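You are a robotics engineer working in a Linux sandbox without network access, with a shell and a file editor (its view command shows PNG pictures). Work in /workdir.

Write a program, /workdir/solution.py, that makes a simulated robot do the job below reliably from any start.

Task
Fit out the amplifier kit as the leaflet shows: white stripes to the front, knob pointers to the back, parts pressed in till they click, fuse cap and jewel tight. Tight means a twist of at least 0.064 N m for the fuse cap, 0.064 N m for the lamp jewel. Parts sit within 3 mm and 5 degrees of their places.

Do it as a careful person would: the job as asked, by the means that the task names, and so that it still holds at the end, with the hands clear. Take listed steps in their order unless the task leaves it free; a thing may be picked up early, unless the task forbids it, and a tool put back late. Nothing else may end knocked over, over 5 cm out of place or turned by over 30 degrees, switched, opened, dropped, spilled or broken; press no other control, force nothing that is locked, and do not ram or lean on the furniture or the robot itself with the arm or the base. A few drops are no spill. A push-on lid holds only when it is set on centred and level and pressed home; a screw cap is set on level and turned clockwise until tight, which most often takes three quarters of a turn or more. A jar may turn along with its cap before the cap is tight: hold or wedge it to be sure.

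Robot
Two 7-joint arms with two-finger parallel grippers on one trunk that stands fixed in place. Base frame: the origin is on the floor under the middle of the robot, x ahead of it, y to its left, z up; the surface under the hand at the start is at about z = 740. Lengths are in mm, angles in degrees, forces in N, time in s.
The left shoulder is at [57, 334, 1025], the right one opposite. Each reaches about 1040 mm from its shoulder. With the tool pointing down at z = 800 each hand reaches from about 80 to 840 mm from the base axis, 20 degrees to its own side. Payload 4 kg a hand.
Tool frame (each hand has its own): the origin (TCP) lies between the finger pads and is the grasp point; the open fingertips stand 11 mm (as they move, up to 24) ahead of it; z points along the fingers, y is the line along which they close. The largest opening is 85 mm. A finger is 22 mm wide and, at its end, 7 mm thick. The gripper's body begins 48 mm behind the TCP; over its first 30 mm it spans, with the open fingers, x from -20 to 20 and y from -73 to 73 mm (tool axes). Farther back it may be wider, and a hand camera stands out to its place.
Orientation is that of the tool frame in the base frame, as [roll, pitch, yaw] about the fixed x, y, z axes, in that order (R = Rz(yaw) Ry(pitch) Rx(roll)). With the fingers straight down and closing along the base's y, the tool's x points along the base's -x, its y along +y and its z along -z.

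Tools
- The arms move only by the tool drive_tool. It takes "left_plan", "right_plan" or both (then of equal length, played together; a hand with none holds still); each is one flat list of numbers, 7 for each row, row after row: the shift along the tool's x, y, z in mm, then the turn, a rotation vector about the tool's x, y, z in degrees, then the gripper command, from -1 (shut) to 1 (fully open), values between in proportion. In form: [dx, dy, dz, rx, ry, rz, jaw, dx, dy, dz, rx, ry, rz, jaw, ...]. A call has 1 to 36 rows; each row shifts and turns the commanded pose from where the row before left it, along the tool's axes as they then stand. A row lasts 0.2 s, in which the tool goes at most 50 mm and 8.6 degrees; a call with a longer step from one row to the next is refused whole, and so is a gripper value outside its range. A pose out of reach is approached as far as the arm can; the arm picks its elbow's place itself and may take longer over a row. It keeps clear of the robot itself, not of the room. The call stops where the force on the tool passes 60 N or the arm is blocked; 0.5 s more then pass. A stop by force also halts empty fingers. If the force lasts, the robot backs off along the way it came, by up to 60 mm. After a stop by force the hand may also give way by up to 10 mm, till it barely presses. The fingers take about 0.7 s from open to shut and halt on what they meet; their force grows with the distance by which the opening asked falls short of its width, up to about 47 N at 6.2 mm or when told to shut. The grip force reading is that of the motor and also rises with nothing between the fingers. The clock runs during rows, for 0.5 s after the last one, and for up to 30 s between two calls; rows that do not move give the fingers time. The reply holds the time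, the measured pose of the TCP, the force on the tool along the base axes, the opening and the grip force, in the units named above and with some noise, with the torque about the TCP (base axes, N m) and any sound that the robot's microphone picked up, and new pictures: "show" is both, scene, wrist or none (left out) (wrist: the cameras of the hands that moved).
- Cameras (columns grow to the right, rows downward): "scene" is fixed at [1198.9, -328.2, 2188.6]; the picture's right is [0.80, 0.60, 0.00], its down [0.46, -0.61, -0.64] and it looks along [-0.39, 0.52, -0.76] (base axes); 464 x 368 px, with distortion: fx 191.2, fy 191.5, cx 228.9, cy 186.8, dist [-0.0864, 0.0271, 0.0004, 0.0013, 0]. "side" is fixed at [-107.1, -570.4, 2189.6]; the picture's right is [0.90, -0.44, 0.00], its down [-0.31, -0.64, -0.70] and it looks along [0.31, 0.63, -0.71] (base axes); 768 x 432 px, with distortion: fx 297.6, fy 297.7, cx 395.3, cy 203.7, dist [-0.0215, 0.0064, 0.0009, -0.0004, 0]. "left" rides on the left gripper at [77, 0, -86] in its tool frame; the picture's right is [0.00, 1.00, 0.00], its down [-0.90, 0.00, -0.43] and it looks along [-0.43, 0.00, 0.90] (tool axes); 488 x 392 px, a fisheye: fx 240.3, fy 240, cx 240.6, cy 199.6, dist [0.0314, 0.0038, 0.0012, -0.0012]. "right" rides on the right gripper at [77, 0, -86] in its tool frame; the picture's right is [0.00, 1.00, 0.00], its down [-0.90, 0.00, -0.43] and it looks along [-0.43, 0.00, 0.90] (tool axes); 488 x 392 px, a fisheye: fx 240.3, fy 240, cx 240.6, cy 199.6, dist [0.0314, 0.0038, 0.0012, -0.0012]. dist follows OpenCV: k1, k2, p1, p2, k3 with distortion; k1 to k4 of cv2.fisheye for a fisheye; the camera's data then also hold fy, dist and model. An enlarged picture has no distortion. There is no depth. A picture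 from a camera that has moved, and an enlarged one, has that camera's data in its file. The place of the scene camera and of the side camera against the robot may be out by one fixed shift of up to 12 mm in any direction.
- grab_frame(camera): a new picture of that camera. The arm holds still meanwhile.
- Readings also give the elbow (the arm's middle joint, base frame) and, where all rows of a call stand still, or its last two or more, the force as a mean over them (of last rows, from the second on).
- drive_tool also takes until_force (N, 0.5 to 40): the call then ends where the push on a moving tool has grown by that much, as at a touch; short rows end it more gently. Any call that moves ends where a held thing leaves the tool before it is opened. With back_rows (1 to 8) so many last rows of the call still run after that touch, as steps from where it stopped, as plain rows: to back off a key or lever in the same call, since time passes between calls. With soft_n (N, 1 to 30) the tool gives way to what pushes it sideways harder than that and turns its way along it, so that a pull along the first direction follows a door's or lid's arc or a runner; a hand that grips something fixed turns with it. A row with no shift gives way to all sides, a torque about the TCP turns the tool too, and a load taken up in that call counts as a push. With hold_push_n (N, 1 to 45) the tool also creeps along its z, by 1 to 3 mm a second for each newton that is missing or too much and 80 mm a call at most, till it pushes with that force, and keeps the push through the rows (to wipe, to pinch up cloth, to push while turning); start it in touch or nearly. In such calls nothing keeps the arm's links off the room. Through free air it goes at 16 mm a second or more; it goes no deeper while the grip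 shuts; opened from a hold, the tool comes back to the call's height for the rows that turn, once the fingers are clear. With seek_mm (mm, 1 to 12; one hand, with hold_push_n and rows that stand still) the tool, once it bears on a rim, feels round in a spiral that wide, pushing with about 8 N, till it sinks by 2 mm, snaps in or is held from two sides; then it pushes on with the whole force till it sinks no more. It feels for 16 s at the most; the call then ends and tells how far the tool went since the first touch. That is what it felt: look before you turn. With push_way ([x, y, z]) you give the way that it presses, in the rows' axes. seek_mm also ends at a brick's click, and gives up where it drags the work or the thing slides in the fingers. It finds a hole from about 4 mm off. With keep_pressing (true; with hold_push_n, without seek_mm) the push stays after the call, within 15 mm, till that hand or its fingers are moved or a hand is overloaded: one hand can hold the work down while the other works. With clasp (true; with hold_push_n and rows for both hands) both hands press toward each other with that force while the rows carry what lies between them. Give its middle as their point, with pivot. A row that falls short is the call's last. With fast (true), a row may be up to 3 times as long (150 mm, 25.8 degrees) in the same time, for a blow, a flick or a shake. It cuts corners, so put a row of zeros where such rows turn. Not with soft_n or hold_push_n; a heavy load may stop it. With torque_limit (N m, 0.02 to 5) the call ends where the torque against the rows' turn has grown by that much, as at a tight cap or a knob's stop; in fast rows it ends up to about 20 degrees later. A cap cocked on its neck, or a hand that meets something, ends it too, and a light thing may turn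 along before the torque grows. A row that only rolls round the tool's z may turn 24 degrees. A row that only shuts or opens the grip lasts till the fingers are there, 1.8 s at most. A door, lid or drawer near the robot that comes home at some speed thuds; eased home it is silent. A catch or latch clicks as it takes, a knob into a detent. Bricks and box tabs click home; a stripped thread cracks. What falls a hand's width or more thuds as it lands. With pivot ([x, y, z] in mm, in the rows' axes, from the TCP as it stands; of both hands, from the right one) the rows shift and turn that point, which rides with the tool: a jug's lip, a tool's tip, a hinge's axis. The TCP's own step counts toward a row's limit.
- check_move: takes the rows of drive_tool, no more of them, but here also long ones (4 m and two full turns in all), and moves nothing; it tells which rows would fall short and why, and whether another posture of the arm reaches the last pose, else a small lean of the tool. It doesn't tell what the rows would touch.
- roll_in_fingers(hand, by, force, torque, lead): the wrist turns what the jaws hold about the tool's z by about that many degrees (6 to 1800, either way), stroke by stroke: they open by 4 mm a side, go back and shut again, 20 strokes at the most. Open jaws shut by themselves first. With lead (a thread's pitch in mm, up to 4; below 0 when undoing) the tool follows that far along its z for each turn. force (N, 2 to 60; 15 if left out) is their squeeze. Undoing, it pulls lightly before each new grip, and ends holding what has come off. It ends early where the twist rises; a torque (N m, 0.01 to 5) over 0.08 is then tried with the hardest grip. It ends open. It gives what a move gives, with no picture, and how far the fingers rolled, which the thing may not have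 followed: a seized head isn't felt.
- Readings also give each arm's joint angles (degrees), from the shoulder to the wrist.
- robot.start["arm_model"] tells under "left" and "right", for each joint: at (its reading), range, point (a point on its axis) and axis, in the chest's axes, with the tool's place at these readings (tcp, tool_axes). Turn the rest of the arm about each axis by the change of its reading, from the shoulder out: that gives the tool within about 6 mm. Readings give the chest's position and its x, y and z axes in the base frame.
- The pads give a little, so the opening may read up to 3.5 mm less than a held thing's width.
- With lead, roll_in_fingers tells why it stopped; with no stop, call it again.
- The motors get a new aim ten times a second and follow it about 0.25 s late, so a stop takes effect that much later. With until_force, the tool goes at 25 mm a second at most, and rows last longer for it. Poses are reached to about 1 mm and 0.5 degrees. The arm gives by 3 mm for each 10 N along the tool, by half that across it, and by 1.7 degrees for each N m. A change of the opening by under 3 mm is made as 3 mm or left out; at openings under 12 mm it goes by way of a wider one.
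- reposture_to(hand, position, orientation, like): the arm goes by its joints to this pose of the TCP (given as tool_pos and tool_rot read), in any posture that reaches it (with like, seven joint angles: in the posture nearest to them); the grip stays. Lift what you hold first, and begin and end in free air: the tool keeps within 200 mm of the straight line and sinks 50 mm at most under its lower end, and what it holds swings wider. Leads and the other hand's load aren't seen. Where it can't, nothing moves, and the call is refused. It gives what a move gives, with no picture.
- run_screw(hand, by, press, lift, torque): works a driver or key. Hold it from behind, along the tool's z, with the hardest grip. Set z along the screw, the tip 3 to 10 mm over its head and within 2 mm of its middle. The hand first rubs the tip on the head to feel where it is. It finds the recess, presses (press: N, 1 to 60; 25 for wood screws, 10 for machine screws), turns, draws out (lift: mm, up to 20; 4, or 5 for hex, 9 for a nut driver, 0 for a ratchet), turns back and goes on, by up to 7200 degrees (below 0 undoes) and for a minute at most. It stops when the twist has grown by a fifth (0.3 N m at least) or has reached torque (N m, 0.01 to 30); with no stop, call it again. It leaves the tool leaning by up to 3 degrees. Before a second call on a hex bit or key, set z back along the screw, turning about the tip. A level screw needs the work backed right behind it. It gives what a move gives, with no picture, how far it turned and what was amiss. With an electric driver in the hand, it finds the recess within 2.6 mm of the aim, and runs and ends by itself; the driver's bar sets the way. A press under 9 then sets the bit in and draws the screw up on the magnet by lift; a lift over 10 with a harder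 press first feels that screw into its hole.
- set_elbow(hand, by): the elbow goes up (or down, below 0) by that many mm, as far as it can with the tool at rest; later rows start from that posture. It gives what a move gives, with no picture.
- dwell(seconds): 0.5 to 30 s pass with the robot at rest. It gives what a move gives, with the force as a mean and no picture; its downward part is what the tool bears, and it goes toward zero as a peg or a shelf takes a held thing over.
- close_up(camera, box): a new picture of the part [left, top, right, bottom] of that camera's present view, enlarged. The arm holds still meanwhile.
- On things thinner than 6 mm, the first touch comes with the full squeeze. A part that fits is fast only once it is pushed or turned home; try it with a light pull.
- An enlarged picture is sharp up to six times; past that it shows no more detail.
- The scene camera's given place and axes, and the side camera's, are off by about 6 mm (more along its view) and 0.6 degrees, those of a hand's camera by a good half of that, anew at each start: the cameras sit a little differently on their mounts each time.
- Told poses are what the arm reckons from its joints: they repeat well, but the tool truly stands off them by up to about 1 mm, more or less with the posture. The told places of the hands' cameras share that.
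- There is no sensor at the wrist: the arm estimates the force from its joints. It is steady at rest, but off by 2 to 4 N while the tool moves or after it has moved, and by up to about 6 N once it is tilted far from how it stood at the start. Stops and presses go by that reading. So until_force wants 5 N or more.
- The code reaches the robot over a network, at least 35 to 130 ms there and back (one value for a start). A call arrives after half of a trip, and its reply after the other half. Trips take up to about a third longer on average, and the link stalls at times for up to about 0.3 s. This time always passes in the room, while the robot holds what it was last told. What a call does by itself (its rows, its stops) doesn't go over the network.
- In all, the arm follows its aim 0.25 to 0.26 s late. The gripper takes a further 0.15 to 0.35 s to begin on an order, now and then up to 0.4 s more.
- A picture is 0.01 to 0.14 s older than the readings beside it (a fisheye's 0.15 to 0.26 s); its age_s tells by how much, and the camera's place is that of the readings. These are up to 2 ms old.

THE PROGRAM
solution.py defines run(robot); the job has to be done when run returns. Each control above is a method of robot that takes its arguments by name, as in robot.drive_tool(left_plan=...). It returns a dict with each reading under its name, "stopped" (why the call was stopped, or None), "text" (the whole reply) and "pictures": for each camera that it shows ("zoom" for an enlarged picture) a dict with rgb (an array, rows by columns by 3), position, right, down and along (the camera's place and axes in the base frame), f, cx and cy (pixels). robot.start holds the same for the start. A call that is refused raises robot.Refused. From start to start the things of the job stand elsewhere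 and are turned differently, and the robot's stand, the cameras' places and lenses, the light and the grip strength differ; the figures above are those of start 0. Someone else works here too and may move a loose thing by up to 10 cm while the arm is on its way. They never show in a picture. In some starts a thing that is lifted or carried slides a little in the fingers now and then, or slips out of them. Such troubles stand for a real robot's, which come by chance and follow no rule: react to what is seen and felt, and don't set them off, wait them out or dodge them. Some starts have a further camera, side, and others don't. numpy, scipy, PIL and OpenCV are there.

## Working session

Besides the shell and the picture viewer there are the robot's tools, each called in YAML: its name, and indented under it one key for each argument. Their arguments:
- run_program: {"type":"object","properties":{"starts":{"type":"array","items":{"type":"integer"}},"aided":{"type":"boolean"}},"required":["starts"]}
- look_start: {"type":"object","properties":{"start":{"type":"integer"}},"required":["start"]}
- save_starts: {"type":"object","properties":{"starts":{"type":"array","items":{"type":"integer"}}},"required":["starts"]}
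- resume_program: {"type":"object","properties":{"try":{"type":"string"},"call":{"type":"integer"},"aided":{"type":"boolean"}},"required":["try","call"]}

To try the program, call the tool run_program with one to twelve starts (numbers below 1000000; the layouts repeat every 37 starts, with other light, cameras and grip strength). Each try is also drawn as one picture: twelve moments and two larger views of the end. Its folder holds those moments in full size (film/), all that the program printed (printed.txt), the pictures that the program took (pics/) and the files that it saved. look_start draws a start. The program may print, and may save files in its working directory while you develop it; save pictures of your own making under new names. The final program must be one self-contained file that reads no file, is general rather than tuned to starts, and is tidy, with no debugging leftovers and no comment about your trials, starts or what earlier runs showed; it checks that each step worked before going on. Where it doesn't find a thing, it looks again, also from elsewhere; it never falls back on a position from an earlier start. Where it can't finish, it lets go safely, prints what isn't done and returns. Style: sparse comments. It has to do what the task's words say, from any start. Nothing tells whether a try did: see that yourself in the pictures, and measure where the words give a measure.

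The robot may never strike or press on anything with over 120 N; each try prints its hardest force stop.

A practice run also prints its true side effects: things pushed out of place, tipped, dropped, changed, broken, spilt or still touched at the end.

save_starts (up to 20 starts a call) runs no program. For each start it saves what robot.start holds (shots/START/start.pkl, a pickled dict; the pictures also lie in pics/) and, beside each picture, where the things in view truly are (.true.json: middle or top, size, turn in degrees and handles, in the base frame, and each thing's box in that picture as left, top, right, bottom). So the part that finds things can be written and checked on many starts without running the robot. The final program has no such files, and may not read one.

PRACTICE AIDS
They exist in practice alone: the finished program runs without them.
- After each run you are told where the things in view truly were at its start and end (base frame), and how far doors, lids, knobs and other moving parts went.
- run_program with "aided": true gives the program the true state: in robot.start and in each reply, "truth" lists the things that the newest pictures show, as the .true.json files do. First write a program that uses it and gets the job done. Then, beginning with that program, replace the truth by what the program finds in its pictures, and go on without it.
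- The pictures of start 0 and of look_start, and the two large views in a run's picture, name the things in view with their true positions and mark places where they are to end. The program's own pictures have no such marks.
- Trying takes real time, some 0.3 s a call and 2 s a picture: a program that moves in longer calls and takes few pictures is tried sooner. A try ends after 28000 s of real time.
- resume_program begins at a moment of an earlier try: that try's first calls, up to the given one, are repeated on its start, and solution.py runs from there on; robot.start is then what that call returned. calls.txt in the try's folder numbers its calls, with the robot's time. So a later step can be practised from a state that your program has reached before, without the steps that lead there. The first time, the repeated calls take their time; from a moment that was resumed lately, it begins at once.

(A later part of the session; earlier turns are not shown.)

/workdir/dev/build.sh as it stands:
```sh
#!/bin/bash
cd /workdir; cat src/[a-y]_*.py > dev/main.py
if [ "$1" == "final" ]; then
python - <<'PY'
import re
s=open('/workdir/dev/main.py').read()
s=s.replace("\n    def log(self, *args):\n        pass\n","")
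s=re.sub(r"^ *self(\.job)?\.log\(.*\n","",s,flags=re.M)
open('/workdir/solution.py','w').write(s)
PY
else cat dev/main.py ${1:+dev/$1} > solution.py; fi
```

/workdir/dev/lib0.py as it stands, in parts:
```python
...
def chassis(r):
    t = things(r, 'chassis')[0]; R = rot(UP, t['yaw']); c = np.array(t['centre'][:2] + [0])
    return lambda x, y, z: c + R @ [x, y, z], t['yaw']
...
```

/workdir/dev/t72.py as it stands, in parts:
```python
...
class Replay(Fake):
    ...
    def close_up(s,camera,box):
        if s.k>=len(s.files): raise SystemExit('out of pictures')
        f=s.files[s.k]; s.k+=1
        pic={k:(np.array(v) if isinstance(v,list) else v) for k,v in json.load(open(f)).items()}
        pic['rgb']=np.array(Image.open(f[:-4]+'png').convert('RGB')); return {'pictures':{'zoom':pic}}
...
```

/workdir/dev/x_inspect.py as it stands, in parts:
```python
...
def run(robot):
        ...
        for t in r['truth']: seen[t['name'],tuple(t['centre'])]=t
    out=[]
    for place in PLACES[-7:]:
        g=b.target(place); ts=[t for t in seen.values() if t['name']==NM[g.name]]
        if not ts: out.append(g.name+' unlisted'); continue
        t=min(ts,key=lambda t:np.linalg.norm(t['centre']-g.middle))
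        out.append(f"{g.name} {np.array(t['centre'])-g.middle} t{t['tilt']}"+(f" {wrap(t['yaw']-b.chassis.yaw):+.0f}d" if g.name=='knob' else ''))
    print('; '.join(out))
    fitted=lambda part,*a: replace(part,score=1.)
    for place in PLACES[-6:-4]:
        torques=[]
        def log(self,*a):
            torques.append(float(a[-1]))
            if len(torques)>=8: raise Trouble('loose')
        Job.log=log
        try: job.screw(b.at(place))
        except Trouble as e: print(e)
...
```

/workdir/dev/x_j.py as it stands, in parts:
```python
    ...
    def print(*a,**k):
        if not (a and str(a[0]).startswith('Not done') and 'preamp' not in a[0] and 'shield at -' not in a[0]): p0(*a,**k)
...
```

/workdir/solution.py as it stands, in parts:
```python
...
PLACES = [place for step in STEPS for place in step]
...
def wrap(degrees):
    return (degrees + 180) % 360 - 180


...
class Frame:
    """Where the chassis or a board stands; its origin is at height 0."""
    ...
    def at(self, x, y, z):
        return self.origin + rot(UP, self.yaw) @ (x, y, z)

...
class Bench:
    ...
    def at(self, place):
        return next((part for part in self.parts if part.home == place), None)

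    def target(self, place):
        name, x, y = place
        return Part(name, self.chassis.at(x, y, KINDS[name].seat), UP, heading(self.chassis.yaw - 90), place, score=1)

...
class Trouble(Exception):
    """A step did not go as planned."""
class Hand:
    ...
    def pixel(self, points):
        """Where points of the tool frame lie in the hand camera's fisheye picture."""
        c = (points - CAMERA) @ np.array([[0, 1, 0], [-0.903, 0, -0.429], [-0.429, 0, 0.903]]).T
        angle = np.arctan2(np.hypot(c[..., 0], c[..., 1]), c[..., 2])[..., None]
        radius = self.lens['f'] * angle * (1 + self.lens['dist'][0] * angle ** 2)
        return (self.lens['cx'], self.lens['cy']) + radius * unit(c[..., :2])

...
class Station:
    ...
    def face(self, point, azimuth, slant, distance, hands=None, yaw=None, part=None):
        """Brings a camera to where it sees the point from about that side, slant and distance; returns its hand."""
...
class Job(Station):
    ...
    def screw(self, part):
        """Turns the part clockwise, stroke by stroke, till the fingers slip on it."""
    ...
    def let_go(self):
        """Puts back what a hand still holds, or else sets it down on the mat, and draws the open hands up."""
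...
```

View /workdir/runs/063_start775198/film.png

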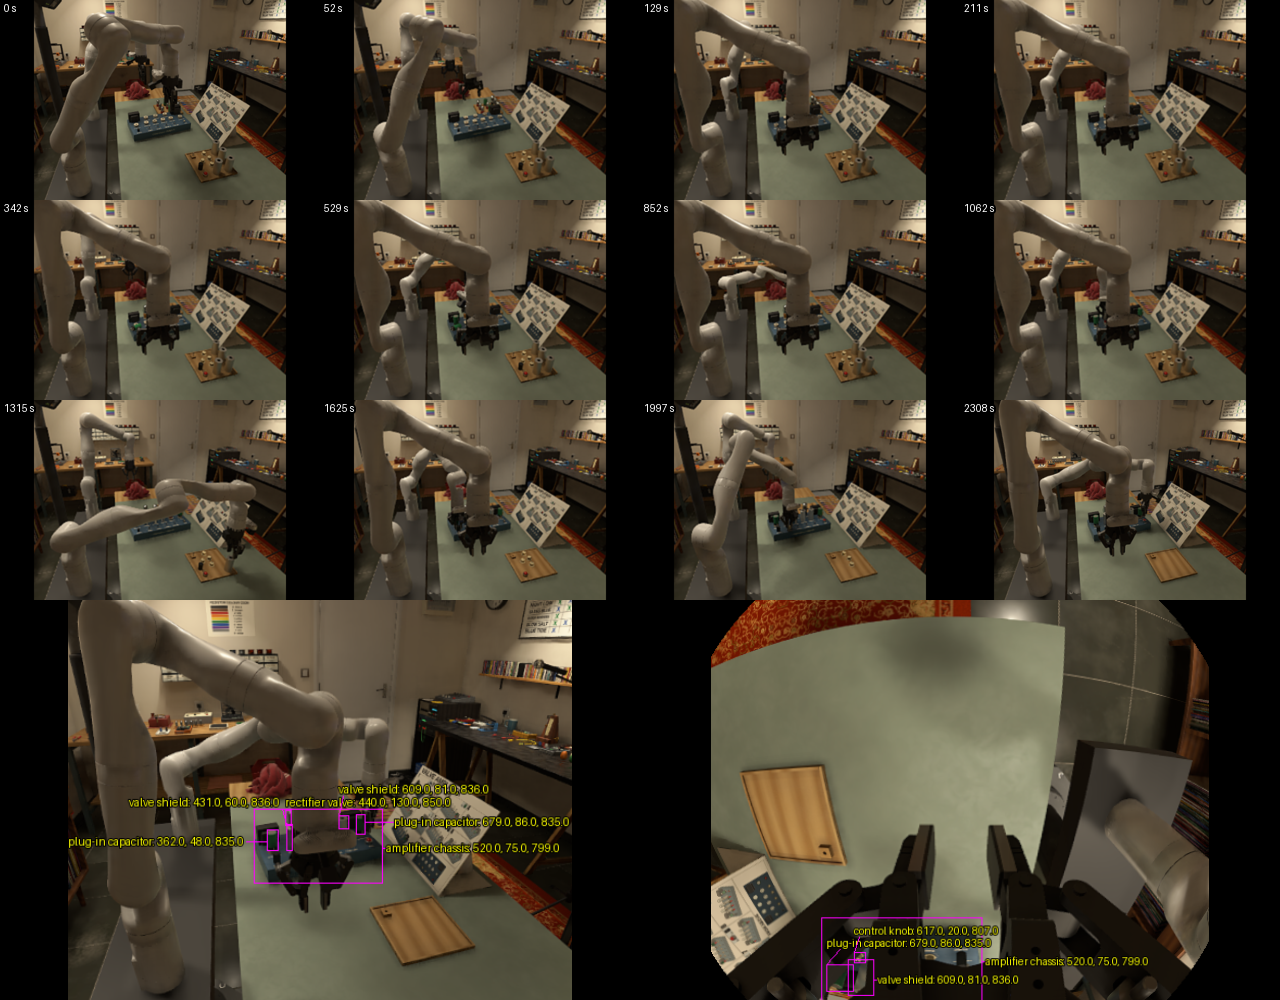

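```bash
cd /workdir; python - <<'E'
from PIL import Image
import numpy as np
d='runs/063_start775198/pics/'
ims=[Image.open(d+f'{n}_zoom.png').convert('RGB') for n in (1322,1325,1328,1331,1336,1376)]
print([i.size for i in ims])
ims=[np.array(i.resize((400,400))) for i in ims]
Image.fromarray(np.vstack([np.hstack(ims[:3]),np.hstack(ims[3:])])).save('dev/a.png')
E
ls runs/063_start775198/pics/*true* 2>/dev/null | head
```

```text
[(488, 488), (488, 488), (488, 488), (488, 488), (488, 488), (488, 488)]
```

View /workdir/dev/a.png

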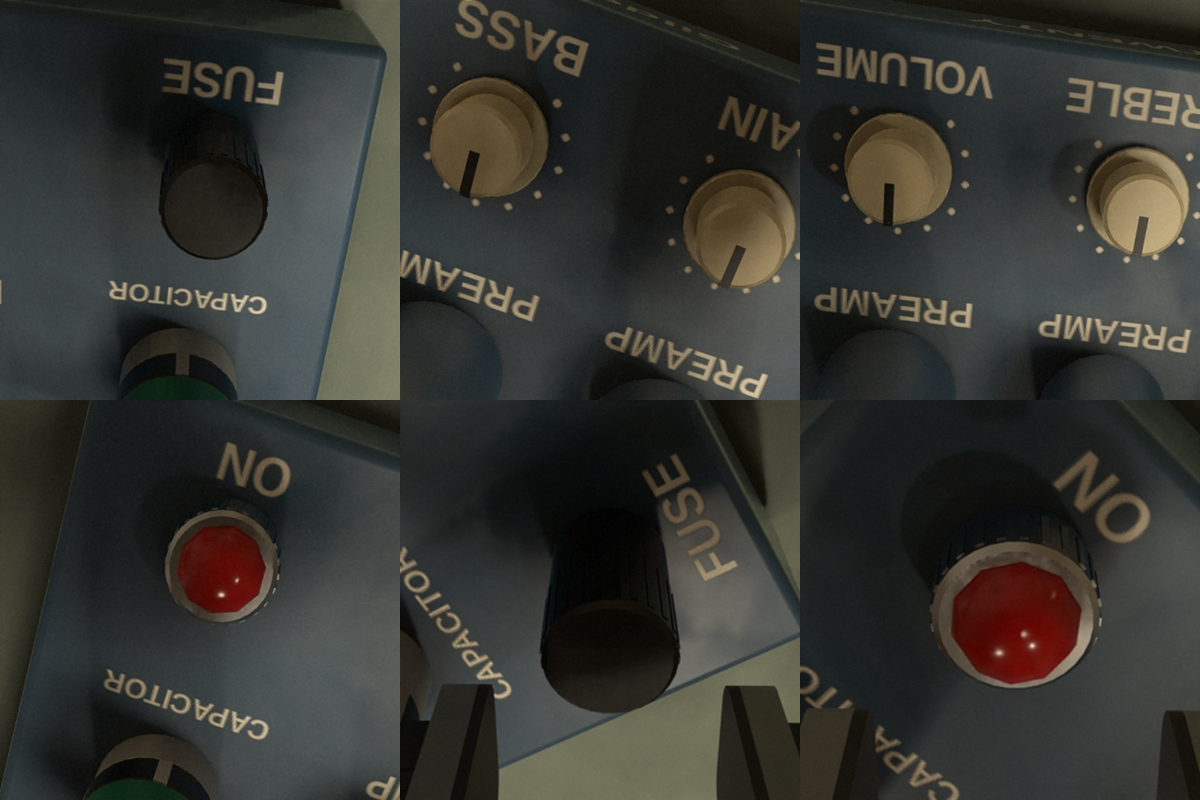

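```bash
cd /workdir; grep -n "def face" -A32 dev/final_v4.py
```

```text
1387:    def face(self, point, azimuth, slant, distance, hands=None, yaw=None, part=None):
1388-        """Brings a camera to where it sees the point from about that side, slant and distance; returns its hand."""
1389-        n, obstacles, best = 1500, self.bench.obstacles(), (np.inf,)
1390-        for spread in (1, 2.5, 4):
1391-            miss = self.dice.normal(size=(n, 6)) * spread
1392-            away = rot(UP, azimuth + 11 * miss[:, 0]) @ rot(ACROSS, slant + 6 * miss[:, 1]) @ UP
1393-            eye = point + away * distance * np.exp(0.12 * miss[:, 2:3])
1394-            turn = self.dice.uniform(0, 360, n) if yaw is None else yaw + 15 * miss[:, 3]
1395-            R = attitude(turn, np.c_[12 * miss[:, 4:], np.zeros(n)])
1396-            p = eye - R @ CAMERA
1397-            aside = self.hands[0].pixel(((point - p)[:, None] @ R)[:, 0]) - (240, 135)
1398-            cost = (miss[:, :3] ** 2).sum(1) + 0.3 * (miss[:, 3:] ** 2).sum(1) + ((aside / (60, 45)) ** 2).sum(1)
1399-            cost += 25 * bool(part) * ramp(aside[:, 1], 45, 60)    # behind the fingers
1400-            keep = np.argsort(cost)[:400]
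1401-            p, R, away, cost = p[keep], R[keep], away[keep], cost[keep]
1402-            if part:
1403-                sight = (point + away[:, None] * np.arange(part.kind.radius, 150, 6)[:, None]).reshape(-1, 3)
1404-                hidden = crowding(np.zeros((1, 4)), sight, np.eye(3), self.bench.obstacles(part), 0.5, 14)
1405-                cost += np.minimum(hidden.reshape(len(p), -1).max(1), 30) / 2
1406-            for hand in hands or self.hands:
1407-                total = (cost + 0.5 * strain(hand.side, p, R) + crowding(hand.shape, p, R, obstacles, 15, 30)
1408-                         + np.linalg.norm(p - hand.p, axis=1) / 200 + np.linalg.norm(R - hand.R, axis=(1, 2)))
1409-                k = total.argmin()
1410-                best = min(best, (total[k], hand, p[k], R[k]), key=lambda option: option[0])
1411-            if best[0] < 15 * spread:
1412-                break
1413-        if not np.isfinite(best[0]):
1414-            raise Trouble('no camera gets a view of the place')
1415-        self.go(*best[1:])
1416-        return best[1]
1417-
1418-    def sweep(self):
1419-        """Wide pictures of the whole table."""
```

```bash
cd /workdir; cat > dev/x_inspect2.py <<'E'

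np.set_printoptions(precision=1, suppress=True)
def run(robot):
    NM={'cap':'fuse cap','jewel':'lamp jewel','knob':'control knob','fuse':'mains fuse'}
    robot.start['pictures']={h:robot.grab_frame(camera=h)['pictures'][h] for h in ('left','right')}
    job=Job(robot); b=job.bench
    T=robot.grab_frame(camera='scene')['truth']
    c=next(t for t in T if 'chassis' in t['name'])
    b.chassis=Frame(np.r_[c['centre'][:2],0.],float(c['yaw']))
    b.block=b.tray=b.stand=Frame(np.array([600.,3000,0]),0.)
    b.back=820; b.parts=[b.target(p) for p in PLACES]
    seen={}; sizes=[]
    def found(g):
        return [t for t in seen.values() if t['name']==NM[g.name] and np.linalg.norm(t['centre']-g.middle)<25]
    for place in PLACES[-6:]:
        g=b.target(place); p=g.middle
        for az,slant,far in ((-90,15,240),(-90,5,170),(-135,25,170),(-45,25,170),(-90,35,170),(180,20,170),(0,20,170)):
            if found(g): break
            try: h=job.face(p,b.chassis.yaw+az,slant,far)
            except Trouble as e: continue
            u=h.pixel((p-h.p)@h.R); r=robot.close_up(camera=h.name,box=np.clip(np.r_[u-35,u+35],0,390).astype(int).tolist())
            sizes.append(len(r['truth']))
            for t in r['truth']: seen[t['name'],tuple(t['centre'])]=t
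    out=[]
    for place in PLACES[-7:]:
        g=b.target(place); ts=found(g)
        if not ts: out.append(g.name+' unlisted'); continue
        t=ts[0]
        out.append(f"{g.name} {np.array(t['centre'])-g.middle} t{t['tilt']}"+(f" {wrap(t['yaw']-b.chassis.yaw):+.0f}d" if g.name=='knob' else ''))
    print('; '.join(out)); print(sizes)
E
dev/build.sh x_inspect2.py; python -c "import ast;ast.parse(open('solution.py').read())"
```

```text
(no output)
```

resume_program:
  try: "062_start775198"
  call: 1248
  aided: true

```text
start 775198: the program ran to its end; ended at 2198 s after 10 calls; force stops 0; side effects: none; picture: runs/064_start775198/film.png
truly, at the start (base frame, mm): amplifier chassis middle [519.0, 75.0, 799.0], turned 7.0 degrees; output valve middle [725.0, 386.0, 795.0], turned -69.0 degrees; output valve middle [728.0, 254.0, 795.0], turned -124.0 degrees; rectifier valve middle [726.0, 320.0, 797.0], turned -39.0 degrees; plug-in capacitor middle [659.0, 384.0, 782.0], turned -104.0 degrees; plug-in capacitor middle [662.0, 252.0, 782.0], turned -59.0 degrees; preamp valve middle [660.0, 318.0, 781.0], turned -139.0 degrees; preamp valve middle [593.0, 383.0, 781.0], turned -79.0 degrees; preamp valve middle [594.0, 317.0, 781.0], turned -49.0 degrees; preamp valve middle [596.0, 251.0, 781.0], turned -114.0 degrees; valve shield middle [760.0, -263.0, 786.0], turned -89.0 degrees; valve shield middle [761.0, -329.0, 786.0], turned -89.0 degrees; valve shield middle [762.0, -395.0, 786.0], turned -89.0 degrees; valve shield middle [696.0, -395.0, 786.0], turned -89.0 degrees; control knob middle [696.0, -259.0, 755.0], turned -64.0 degrees; control knob middle [707.0, -301.0, 755.0], turned -129.0 degrees
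truly, at the end (base frame, mm): amplifier chassis middle [520.0, 75.0, 799.0], turned 7.0 degrees; output valve middle [512.0, 138.0, 847.0], turned 6.0 degrees; output valve middle [583.0, 147.0, 847.0], turned 4.0 degrees; rectifier valve middle [440.0, 130.0, 850.0], turned 7.0 degrees; plug-in capacitor middle [679.0, 86.0, 835.0], turned 8.0 degrees; plug-in capacitor middle [362.0, 48.0, 835.0], turned 8.0 degrees; preamp valve middle [431.0, 60.0, 834.0], turned 7.0 degrees; preamp valve middle [550.0, 74.0, 834.0], turned 6.0 degrees; preamp valve middle [609.0, 81.0, 834.0], turned 6.0 degrees; valve shield middle [550.0, 74.0, 836.0], turned 57.0 degrees; valve shield middle [490.0, 67.0, 836.0], turned 82.0 degrees; valve shield middle [609.0, 81.0, 836.0], turned -32.0 degrees; valve shield middle [431.0, 60.0, 836.0], turned -173.0 degrees; control knob middle [617.0, 20.0, 807.0], turned 7.0 degrees; control knob middle [557.0, 13.0, 807.0], turned 5.0 degrees; control knob middle [498.0, 5.0, 807.0], turned 7.0 degrees
fuse unlisted; cap [-0.7  0.2 -2.7] t0; jewel [-0.3 -1.3 -2. ] t0; knob [-0.7 -0.5  0. ] t0 -2d; knob [-0.3 -0.8  0. ] t0 +0d; knob [-0.8 -0.1  0. ] t0 -2d; knob [-0.4 -0.5  0. ] t0 +0d
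[16, 16]
```

```bash
cd /workdir; cp dev/final_v4.py solution.py
```

```text
(no output)
```

```bash
cd /workdir; python - <<'E'
s=open('dev/x_inspect2.py').read()
t=open('dev/x_inspect.py').read()
s=s.replace("def run(robot):\n","def run(robot):\n    global fitted\n")+t[t.index("    fitted=lambda"):]
open('dev/x_inspect3.py','w').write(s)
E
dev/build.sh x_inspect3.py; python -c "import ast;ast.parse(open('solution.py').read())"
```

```text
(no output)
```

resume_program:
  try: "062_start506984"
  call: 829
  aided: true

```text
start 506984: the program ran to its end; ended at 1675 s after 174 calls; force stops 0; side effects: none; picture: runs/065_start506984/film.png
truly, at the start (base frame, mm): amplifier chassis middle [620.0, 5.0, 799.0], turned -6.0 degrees; output valve middle [782.0, 419.0, 795.0], turned -78.0 degrees; output valve middle [764.0, 289.0, 795.0], turned -133.0 degrees; rectifier valve middle [773.0, 354.0, 797.0], turned -48.0 degrees; plug-in capacitor middle [717.0, 428.0, 782.0], turned -113.0 degrees; plug-in capacitor middle [699.0, 298.0, 782.0], turned -68.0 degrees; preamp valve middle [708.0, 363.0, 781.0], turned -148.0 degrees; preamp valve middle [652.0, 437.0, 781.0], turned -88.0 degrees; preamp valve middle [643.0, 372.0, 781.0], turned -58.0 degrees; preamp valve middle [634.0, 307.0, 781.0], turned -123.0 degrees; valve shield middle [761.0, -209.0, 786.0], turned -80.0 degrees; valve shield middle [772.0, -274.0, 786.0], turned -80.0 degrees; valve shield middle [784.0, -338.0, 786.0], turned -80.0 degrees; valve shield middle [719.0, -350.0, 786.0], turned -80.0 degrees; control knob middle [697.0, -216.0, 755.0], turned -55.0 degrees; control knob middle [714.0, -256.0, 755.0], turned -120.0 degrees
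truly, at the end (base frame, mm): amplifier chassis middle [620.0, 5.0, 799.0], turned -6.0 degrees; output valve middle [627.0, 68.0, 847.0], turned -6.0 degrees; output valve middle [698.0, 61.0, 847.0], turned -8.0 degrees; rectifier valve middle [555.0, 76.0, 850.0], turned -6.0 degrees; plug-in capacitor middle [460.0, 13.0, 835.0], turned -5.0 degrees; plug-in capacitor middle [779.0, -19.0, 835.0], turned -6.0 degrees; preamp valve middle [590.0, 4.0, 834.0], turned -7.0 degrees; preamp valve middle [650.0, -2.0, 834.0], turned -7.0 degrees; preamp valve middle [530.0, 10.0, 834.0], turned -6.0 degrees; preamp valve middle [709.0, -8.0, 834.0], turned -6.0 degrees; valve shield middle [590.0, 4.0, 836.0], turned 59.0 degrees; valve shield middle [650.0, -2.0, 836.0], turned -85.0 degrees; valve shield middle [709.0, -8.0, 836.0], turned -80.0 degrees; valve shield middle [530.0, 10.0, 836.0], turned -176.0 degrees; control knob middle [703.0, -70.0, 807.0], turned -6.0 degrees; control knob middle [584.0, -58.0, 807.0], turned -6.0 degrees
fuse unlisted; cap unlisted; jewel unlisted; knob unlisted; knob [ 0.7 -0.5  0. ] t0 +0d; knob unlisted; knob [0.4 0.  0. ] t0 +0d
[16, 16, 16, 16, 16, 16, 16, 16, 16, 16, 16, 16, 16, 16, 16, 16, 16, 16, 16, 16, 16, 16, 16, 16, 16, 16, 16, 16]
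cap twist [0.34, 0.38, 0.43]
jewel twist [0.24, 0.35, 0.31]
```

resume_program:
  try: "062_start734403"
  call: 982
  aided: true

```text
start 734403: the program ran to its end; ended at 1994 s after 178 calls; force stops 0; side effects: none; picture: runs/066_start734403/film.png
truly, at the start (base frame, mm): amplifier chassis middle [584.0, 28.0, 799.0], turned -178.0 degrees; mains fuse middle [595.0, -259.0, 762.0], turned -85.0 degrees; output valve middle [726.0, 381.0, 795.0], turned -70.0 degrees; output valve middle [757.0, 181.0, 758.0], turned -102.0 degrees; rectifier valve middle [726.0, 315.0, 797.0], turned -40.0 degrees; plug-in capacitor middle [522.0, 406.0, 757.0], turned 169.0 degrees; plug-in capacitor middle [660.0, 249.0, 782.0], turned -60.0 degrees; preamp valve middle [660.0, 315.0, 781.0], turned -140.0 degrees; preamp valve middle [594.0, 381.0, 781.0], turned -80.0 degrees; preamp valve middle [661.0, 464.0, 754.0], turned 50.0 degrees; preamp valve middle [594.0, 249.0, 781.0], turned -115.0 degrees; valve shield middle [726.0, -246.0, 786.0], turned -85.0 degrees; valve shield middle [732.0, -312.0, 786.0], turned -85.0 degrees; valve shield middle [738.0, -378.0, 786.0], turned -85.0 degrees; valve shield middle [673.0, -384.0, 786.0], turned -85.0 degrees; control knob middle [662.0, -248.0, 755.0], turned -60.0 degrees
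truly, at the end (base frame, mm): amplifier chassis middle [584.0, 28.0, 799.0], turned -178.0 degrees; output valve middle [586.0, -36.0, 847.0], turned -178.0 degrees; output valve middle [515.0, -39.0, 847.0], turned -178.0 degrees; rectifier valve middle [658.0, -33.0, 850.0], turned -177.0 degrees; plug-in capacitor middle [424.0, 30.0, 835.0], turned -178.0 degrees; plug-in capacitor middle [743.0, 43.0, 835.0], turned -177.0 degrees; preamp valve middle [674.0, 36.0, 834.0], turned -177.0 degrees; preamp valve middle [614.0, 34.0, 834.0], turned -177.0 degrees; preamp valve middle [494.0, 28.0, 834.0], turned -178.0 degrees; preamp valve middle [554.0, 31.0, 834.0], turned -177.0 degrees; valve shield middle [554.0, 31.0, 836.0], turned 4.0 degrees; valve shield middle [674.0, 36.0, 836.0], turned 18.0 degrees; valve shield middle [494.0, 28.0, 836.0], turned 4.0 degrees; valve shield middle [614.0, 34.0, 836.0], turned 7.0 degrees; control knob middle [491.0, 90.0, 807.0], turned -177.0 degrees; control knob middle [611.0, 95.0, 807.0], turned -178.0 degrees
fuse unlisted; cap unlisted; jewel unlisted; knob unlisted; knob [-0.7 -0.   0. ] t0 +0d; knob unlisted; knob [-0.8 -0.8  0. ] t0 +1d
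[16, 16, 16, 16, 16, 16, 16, 16, 16, 16, 16, 16, 16, 16, 16, 16, 16, 16, 16, 16, 16, 16, 16, 16, 16, 16, 16, 16]
cap twist [0.51, 0.3, 0.39]
jewel twist [0.1, 0.35, 0.28, 0.36]
```

```bash
cd /workdir; cp dev/final_v4.py solution.py; md5sum solution.py
```

```text
b05b433680d3c03675a48bf61dbb3e0c  solution.py
```

```bash
cd /workdir; md5sum solution.py; grep -n "def screw" -A48 dev/main.py
```

```text
b05b433680d3c03675a48bf61dbb3e0c  solution.py
1914:    def screw(self, part):
1915-        """Turns the part clockwise, stroke by stroke, till the fingers slip on it."""
1916-        index, hold, spin, sweep = plan_strokes(self.bench, part, (20, 30, 45, 60, 90, 120))
1917-        hand = self.hands[index]
1918-        self.reach_for(hand, part, hold, spin)
1919-        poses = list(zip(*(x[0] for x in tool_poses(part, hold[None], np.linspace(spin, spin - sweep, 7)))))
1920-
1921-        def stroke(poses, readings):
1922-            total, step = 0, 6 // readings
1923-            for k in range(0, 6, step):
1924-                hand.pass_through(poses[k + 1:k + step + 1] if hold[0] else [poses[k + step]], 0, poses[k])
1925-                lever = np.cross(hand.p - part.foot, hand.reading('wrist_force')) / 1000
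1926-                total += (hand.reading('wrist_torque') + lever)[2]
1927-            return total / readings
1928-        tight = 0
1929-        for _ in range(int(2200 / sweep)):
1930-            hand.grip(0)
1931-            if not hand.closed_on(part):
1932-                self.doubt(part, f'the fingers closed to {hand.width} mm')
1933-            readings = 6 if tight else 2
1934-            torque = stroke(poses, readings)
1935-            hand.grip(part.kind.width + PLAY)
1936-            torque -= stroke(poses[::-1], readings)
1937-            self.log('stroke', part.name, _ * sweep, sweep, hold[0], readings, round(torque, 2))
1938-            tight = tight + 1 if torque > 0.15 else 0
1939-            if tight == 3:
1940-                part.fast = True
1941-                return
1942-        self.doubt(part, 'it does not come tight')
1943-
1944-    def let_go(self):
1945-        """Puts back what a hand still holds, or else sets it down on the mat, and draws the open hands up."""
1946-        for hand in self.hands:
1947-            with suppress(Trouble, self.robot.Refused):
1948-                if hand.opening == 0:
1949-                    hand.drive([], 4)
1950-                if hand.held and hand.closed_on(hand.held):
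1951-                    self.put(hand, self.source)
1952-                    self.bench.parts[-1].mark = None
1953-            with suppress(Trouble, self.robot.Refused):
1954-                if hand.held and hand.closed_on(hand.held):
1955-                    spot = free_spots(self.bench, None, np.r_[430, 300 * hand.side, TABLE], 1)[0]
1956-                    self.hover(hand, hand.p + spot - hand.carried.middle, hand.R)
1957-            with suppress(Trouble, self.robot.Refused):
1958-                if hand.held and hand.closed_on(hand.held):
1959-                    hand.touch_down(hand.p - 250 * UP, hand.R, 45)
1960-                    self.release(hand, replace(hand.carried, mark=None, score=0, fast=False))
1961-                elif hand.held:
1962-                    self.astray[hand.held.name] = hand.carried.middle
```

```bash
cd /workdir; cat > dev/x_inspect4.py <<'E'

np.set_printoptions(precision=1, suppress=True)
def run(robot):
    global fitted
    NM={'cap':'fuse cap','jewel':'lamp jewel','knob':'control knob','fuse':'mains fuse'}
    robot.start['pictures']={h:robot.grab_frame(camera=h)['pictures'][h] for h in ('left','right')}
    job=Job(robot); b=job.bench
    T=robot.grab_frame(camera='scene')['truth']
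    c=next(t for t in T if 'chassis' in t['name'])
    b.chassis=Frame(np.r_[c['centre'][:2],0.],float(c['yaw']))
    b.block=b.tray=b.stand=Frame(np.array([600.,3000,0]),0.)
    b.back=820; b.parts=[b.target(p) for p in PLACES]
    def inspect(places):
        seen={}; sizes=[]
        def found(g):
            return [t for t in seen.values() if t['name']==NM[g.name] and np.linalg.norm(t['centre']-g.middle)<25]
        for place in places:
            g=b.target(place); p=g.middle
            for az,slant,far in ((-90,15,240),(-90,5,170),(-135,25,170),(-45,25,170)):
                if found(g): break
                try: h=job.face(p,b.chassis.yaw+az,slant,far)
                except Trouble as e: continue
                u=h.pixel((p-h.p)@h.R); r=robot.close_up(camera=h.name,box=np.clip(np.r_[u-35,u+35],0,390).astype(int).tolist())
                sizes.append(len(r['truth']))
                for t in r['truth']: seen[t['name'],tuple(t['centre'])]=t
        out=[]
        for place in places:
            g=b.target(place); ts=found(g)
            if not ts: out.append(g.name+' unlisted'); continue
            t=ts[0]
            out.append(f"{g.name} {np.array(t['centre'])-g.middle} t{t['tilt']} {wrap(t['yaw']-b.chassis.yaw):+.0f}d")
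        print('; '.join(out), len(sizes))
    inspect(PLACES[-6:])
    fitted=lambda part,*a: replace(part,score=1.)
    for place in PLACES[-6:-4]:
        torques=[]
        def log(self,*a):
            torques.append(float(a[-1]))
            if len(torques)>=8: raise Trouble('loose')
        Job.log=log
        try: job.screw(b.at(place))
        except Trouble as e: print(e)
        print(place[0],'twist',torques); job.let_go()
    inspect(PLACES[-6:-4])
E
dev/build.sh x_inspect4.py; python -c "import ast;ast.parse(open('solution.py').read())"
```

```text
(no output)
```

resume_program:
  try: "062_start734403"
  call: 982
  aided: true

```text
start 734403: the program ran to its end; ended at 1873 s after 89 calls; force stops 0; side effects: none; picture: runs/067_start734403/film.png
truly, at the start (base frame, mm): amplifier chassis middle [584.0, 28.0, 799.0], turned -178.0 degrees; mains fuse middle [595.0, -259.0, 762.0], turned -85.0 degrees; output valve middle [726.0, 381.0, 795.0], turned -70.0 degrees; output valve middle [757.0, 181.0, 758.0], turned -102.0 degrees; rectifier valve middle [726.0, 315.0, 797.0], turned -40.0 degrees; plug-in capacitor middle [522.0, 406.0, 757.0], turned 169.0 degrees; plug-in capacitor middle [660.0, 249.0, 782.0], turned -60.0 degrees; preamp valve middle [660.0, 315.0, 781.0], turned -140.0 degrees; preamp valve middle [594.0, 381.0, 781.0], turned -80.0 degrees; preamp valve middle [661.0, 464.0, 754.0], turned 50.0 degrees; preamp valve middle [594.0, 249.0, 781.0], turned -115.0 degrees; valve shield middle [726.0, -246.0, 786.0], turned -85.0 degrees; valve shield middle [732.0, -312.0, 786.0], turned -85.0 degrees; valve shield middle [738.0, -378.0, 786.0], turned -85.0 degrees; valve shield middle [673.0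, -384.0, 786.0], turned -85.0 degrees; control knob middle [662.0, -248.0, 755.0], turned -60.0 degrees
truly, at the end (base frame, mm): amplifier chassis middle [584.0, 28.0, 799.0], turned -178.0 degrees; output valve middle [586.0, -36.0, 847.0], turned -178.0 degrees; output valve middle [515.0, -39.0, 847.0], turned -178.0 degrees; rectifier valve middle [658.0, -33.0, 850.0], turned -177.0 degrees; plug-in capacitor middle [424.0, 30.0, 835.0], turned -178.0 degrees; plug-in capacitor middle [743.0, 43.0, 835.0], turned -177.0 degrees; valve shield middle [554.0, 31.0, 836.0], turned 4.0 degrees; valve shield middle [674.0, 36.0, 836.0], turned 18.0 degrees; valve shield middle [494.0, 28.0, 836.0], turned 4.0 degrees; valve shield middle [614.0, 34.0, 836.0], turned 7.0 degrees; control knob middle [491.0, 90.0, 807.0], turned -177.0 degrees; control knob middle [611.0, 95.0, 807.0], turned -178.0 degrees; control knob middle [551.0, 93.0, 807.0], turned -177.0 degrees; control knob middle [671.0, 98.0, 807.0], turned -178.0 degrees; fuse cap middle [743.0, 105.0, 814.0], turned -128.0 degrees; lamp jewel middle [419.0, 91.0, 807.0], turned 138.0 degrees
cap [-0.5  1.4 -2.7] t0 +50d; jewel [-0.7 -1.3 -2. ] t0 -44d; knob [-0.6  0.9  0. ] t0 +0d; knob [-0.7 -0.   0. ] t0 +0d; knob [-0.7  0.1  0. ] t0 +1d; knob [-0.8 -0.8  0. ] t0 +1d 1
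cap twist [0.35, 0.28, 0.3]
jewel twist [0.22, 0.19, 0.3]
cap [-0.5  1.4 -2.7] t0 +50d; jewel [-0.7 -1.3 -2. ] t0 -44d 1
```

resume_program:
  try: "062_start506984"
  call: 829
  aided: true

```text
start 506984: the program ran to its end; ended at 1599 s after 100 calls; force stops 0; side effects: none; picture: runs/068_start506984/film.png
truly, at the start (base frame, mm): amplifier chassis middle [620.0, 5.0, 799.0], turned -6.0 degrees; output valve middle [782.0, 419.0, 795.0], turned -78.0 degrees; output valve middle [764.0, 289.0, 795.0], turned -133.0 degrees; rectifier valve middle [773.0, 354.0, 797.0], turned -48.0 degrees; plug-in capacitor middle [717.0, 428.0, 782.0], turned -113.0 degrees; plug-in capacitor middle [699.0, 298.0, 782.0], turned -68.0 degrees; preamp valve middle [708.0, 363.0, 781.0], turned -148.0 degrees; preamp valve middle [652.0, 437.0, 781.0], turned -88.0 degrees; preamp valve middle [643.0, 372.0, 781.0], turned -58.0 degrees; preamp valve middle [634.0, 307.0, 781.0], turned -123.0 degrees; valve shield middle [761.0, -209.0, 786.0], turned -80.0 degrees; valve shield middle [772.0, -274.0, 786.0], turned -80.0 degrees; valve shield middle [784.0, -338.0, 786.0], turned -80.0 degrees; valve shield middle [719.0, -350.0, 786.0], turned -80.0 degrees; control knob middle [697.0, -216.0, 755.0], turned -55.0 degrees; control knob middle [714.0, -256.0, 755.0], turned -120.0 degrees
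truly, at the end (base frame, mm): amplifier chassis middle [620.0, 5.0, 799.0], turned -6.0 degrees; output valve middle [627.0, 68.0, 847.0], turned -6.0 degrees; output valve middle [698.0, 61.0, 847.0], turned -8.0 degrees; rectifier valve middle [555.0, 76.0, 850.0], turned -6.0 degrees; plug-in capacitor middle [460.0, 13.0, 835.0], turned -5.0 degrees; plug-in capacitor middle [779.0, -19.0, 835.0], turned -6.0 degrees; preamp valve middle [590.0, 4.0, 834.0], turned -7.0 degrees; preamp valve middle [530.0, 10.0, 834.0], turned -6.0 degrees; valve shield middle [590.0, 4.0, 836.0], turned 59.0 degrees; valve shield middle [650.0, -2.0, 836.0], turned -85.0 degrees; valve shield middle [709.0, -8.0, 836.0], turned -80.0 degrees; valve shield middle [530.0, 10.0, 836.0], turned -176.0 degrees; control knob middle [703.0, -70.0, 807.0], turned -6.0 degrees; control knob middle [584.0, -58.0, 807.0], turned -6.0 degrees; control knob middle [524.0, -52.0, 807.0], turned -7.0 degrees; control knob middle [643.0, -64.0, 807.0], turned -5.0 degrees
cap [ 0.4 -1.3 -2.7] t0 -135d; jewel [ 0.2  0.6 -2. ] t0 -125d; knob [ 0.4 -0.8  0. ] t0 -1d; knob [ 0.7 -0.5  0. ] t0 +0d; knob [ 0.1 -0.2  0. ] t0 +1d; knob [0.4 0.  0. ] t0 +0d 1
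cap twist [0.42, 0.42, 0.42]
jewel twist [0.07, 0.34, 0.36, 0.35]
cap [ 0.4 -1.3 -2.7] t0 -135d; jewel [ 0.2  0.6 -2. ] t0 -125d 1
```

```bash
cd /workdir; cp dev/final_v4.py solution.py; md5sum solution.py
```

```text
b05b433680d3c03675a48bf61dbb3e0c  solution.py
```

```bash
cd /workdir; md5sum solution.py runs/062_start*/solution.py | cut -c1-32 | sort | uniq -c; python -m pyflakes solution.py 2>&1 | head -5; echo "--- files/truth/debug:"; grep -nE "truth|open\(|pickle|imread|imwrite|\.save\(|np\.load|\.log\(|TODO|debug" solution.py; echo "--- imports/prints:"; grep -nE "^(import|from) |print\(" solution.py; echo "--- comments on trials:"; grep -niE "(#|\"\"\").*(trial|\bruns?\b|start [0-9]|earlier)" solution.py; echo "--- unfinished in last batch:"; grep -l "Not done" runs/062_start*/printed.txt | wc -l; cat runs/062_start*/printed.txt | cut -c1-90 | sort | uniq -c
```

```text
     13 b05b433680d3c03675a48bf61dbb3e0c
python3.13: No module named pyflakes
--- files/truth/debug:
173:        return np.log(cv2.GaussianBlur(self.rgb.astype(np.float32), (0, 0), 1.1) + floor)
183:        light = logs[..., 1] - np.clip(np.percentile(logs[::4, ::4, 1], 65), np.log(60), np.log(110))
633:    blue = cv2.GaussianBlur(np.log(view.rgb[..., 2] + np.float32(12)), (0, 0), 0.7)
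1303:    if part.lying and carries.costs.min() > 3 * REGRIP and not in_the_open(bench, part):
1308:def in_the_open(bench, part):
1690:        for part in sorted(loose, key=lambda part: not in_the_open(bench, part)):
--- imports/prints:
2:from collections import Counter
3:from contextlib import suppress
4:from dataclasses import dataclass, replace
5:from functools import cached_property, lru_cache
6:from itertools import product
8:import cv2
9:import numpy as np
10:from scipy.optimize import least_squares
11:from scipy.spatial.transform import Rotation
1612:                print(f'{place[0]}: {trouble}')
1978:        print(trouble)
1986:            print(f'Not done: the {name} at {x}, {y} mm on the chassis')
--- comments on trials:
168:        """The picture as seen on the level plane through `middle`; columns run along x, rows along y."""
--- unfinished in last batch:
0
      1 cap: it does not go in
      1 capacitor: it does not click
      2 capacitor: its mark is not to be seen
      1 capacitor: the left hand was stopped: stopped in row 15 (left hand): the held thing left t
      1 capacitor: the right hand was stopped: stopped in row 10 (right hand): the held thing left
      1 jewel: the right hand was stopped: stopped in row 6 (right hand): the held thing left the 
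      1 knob: it is not where it was
      1 preamp: the fingers closed to 0.0 mm
```

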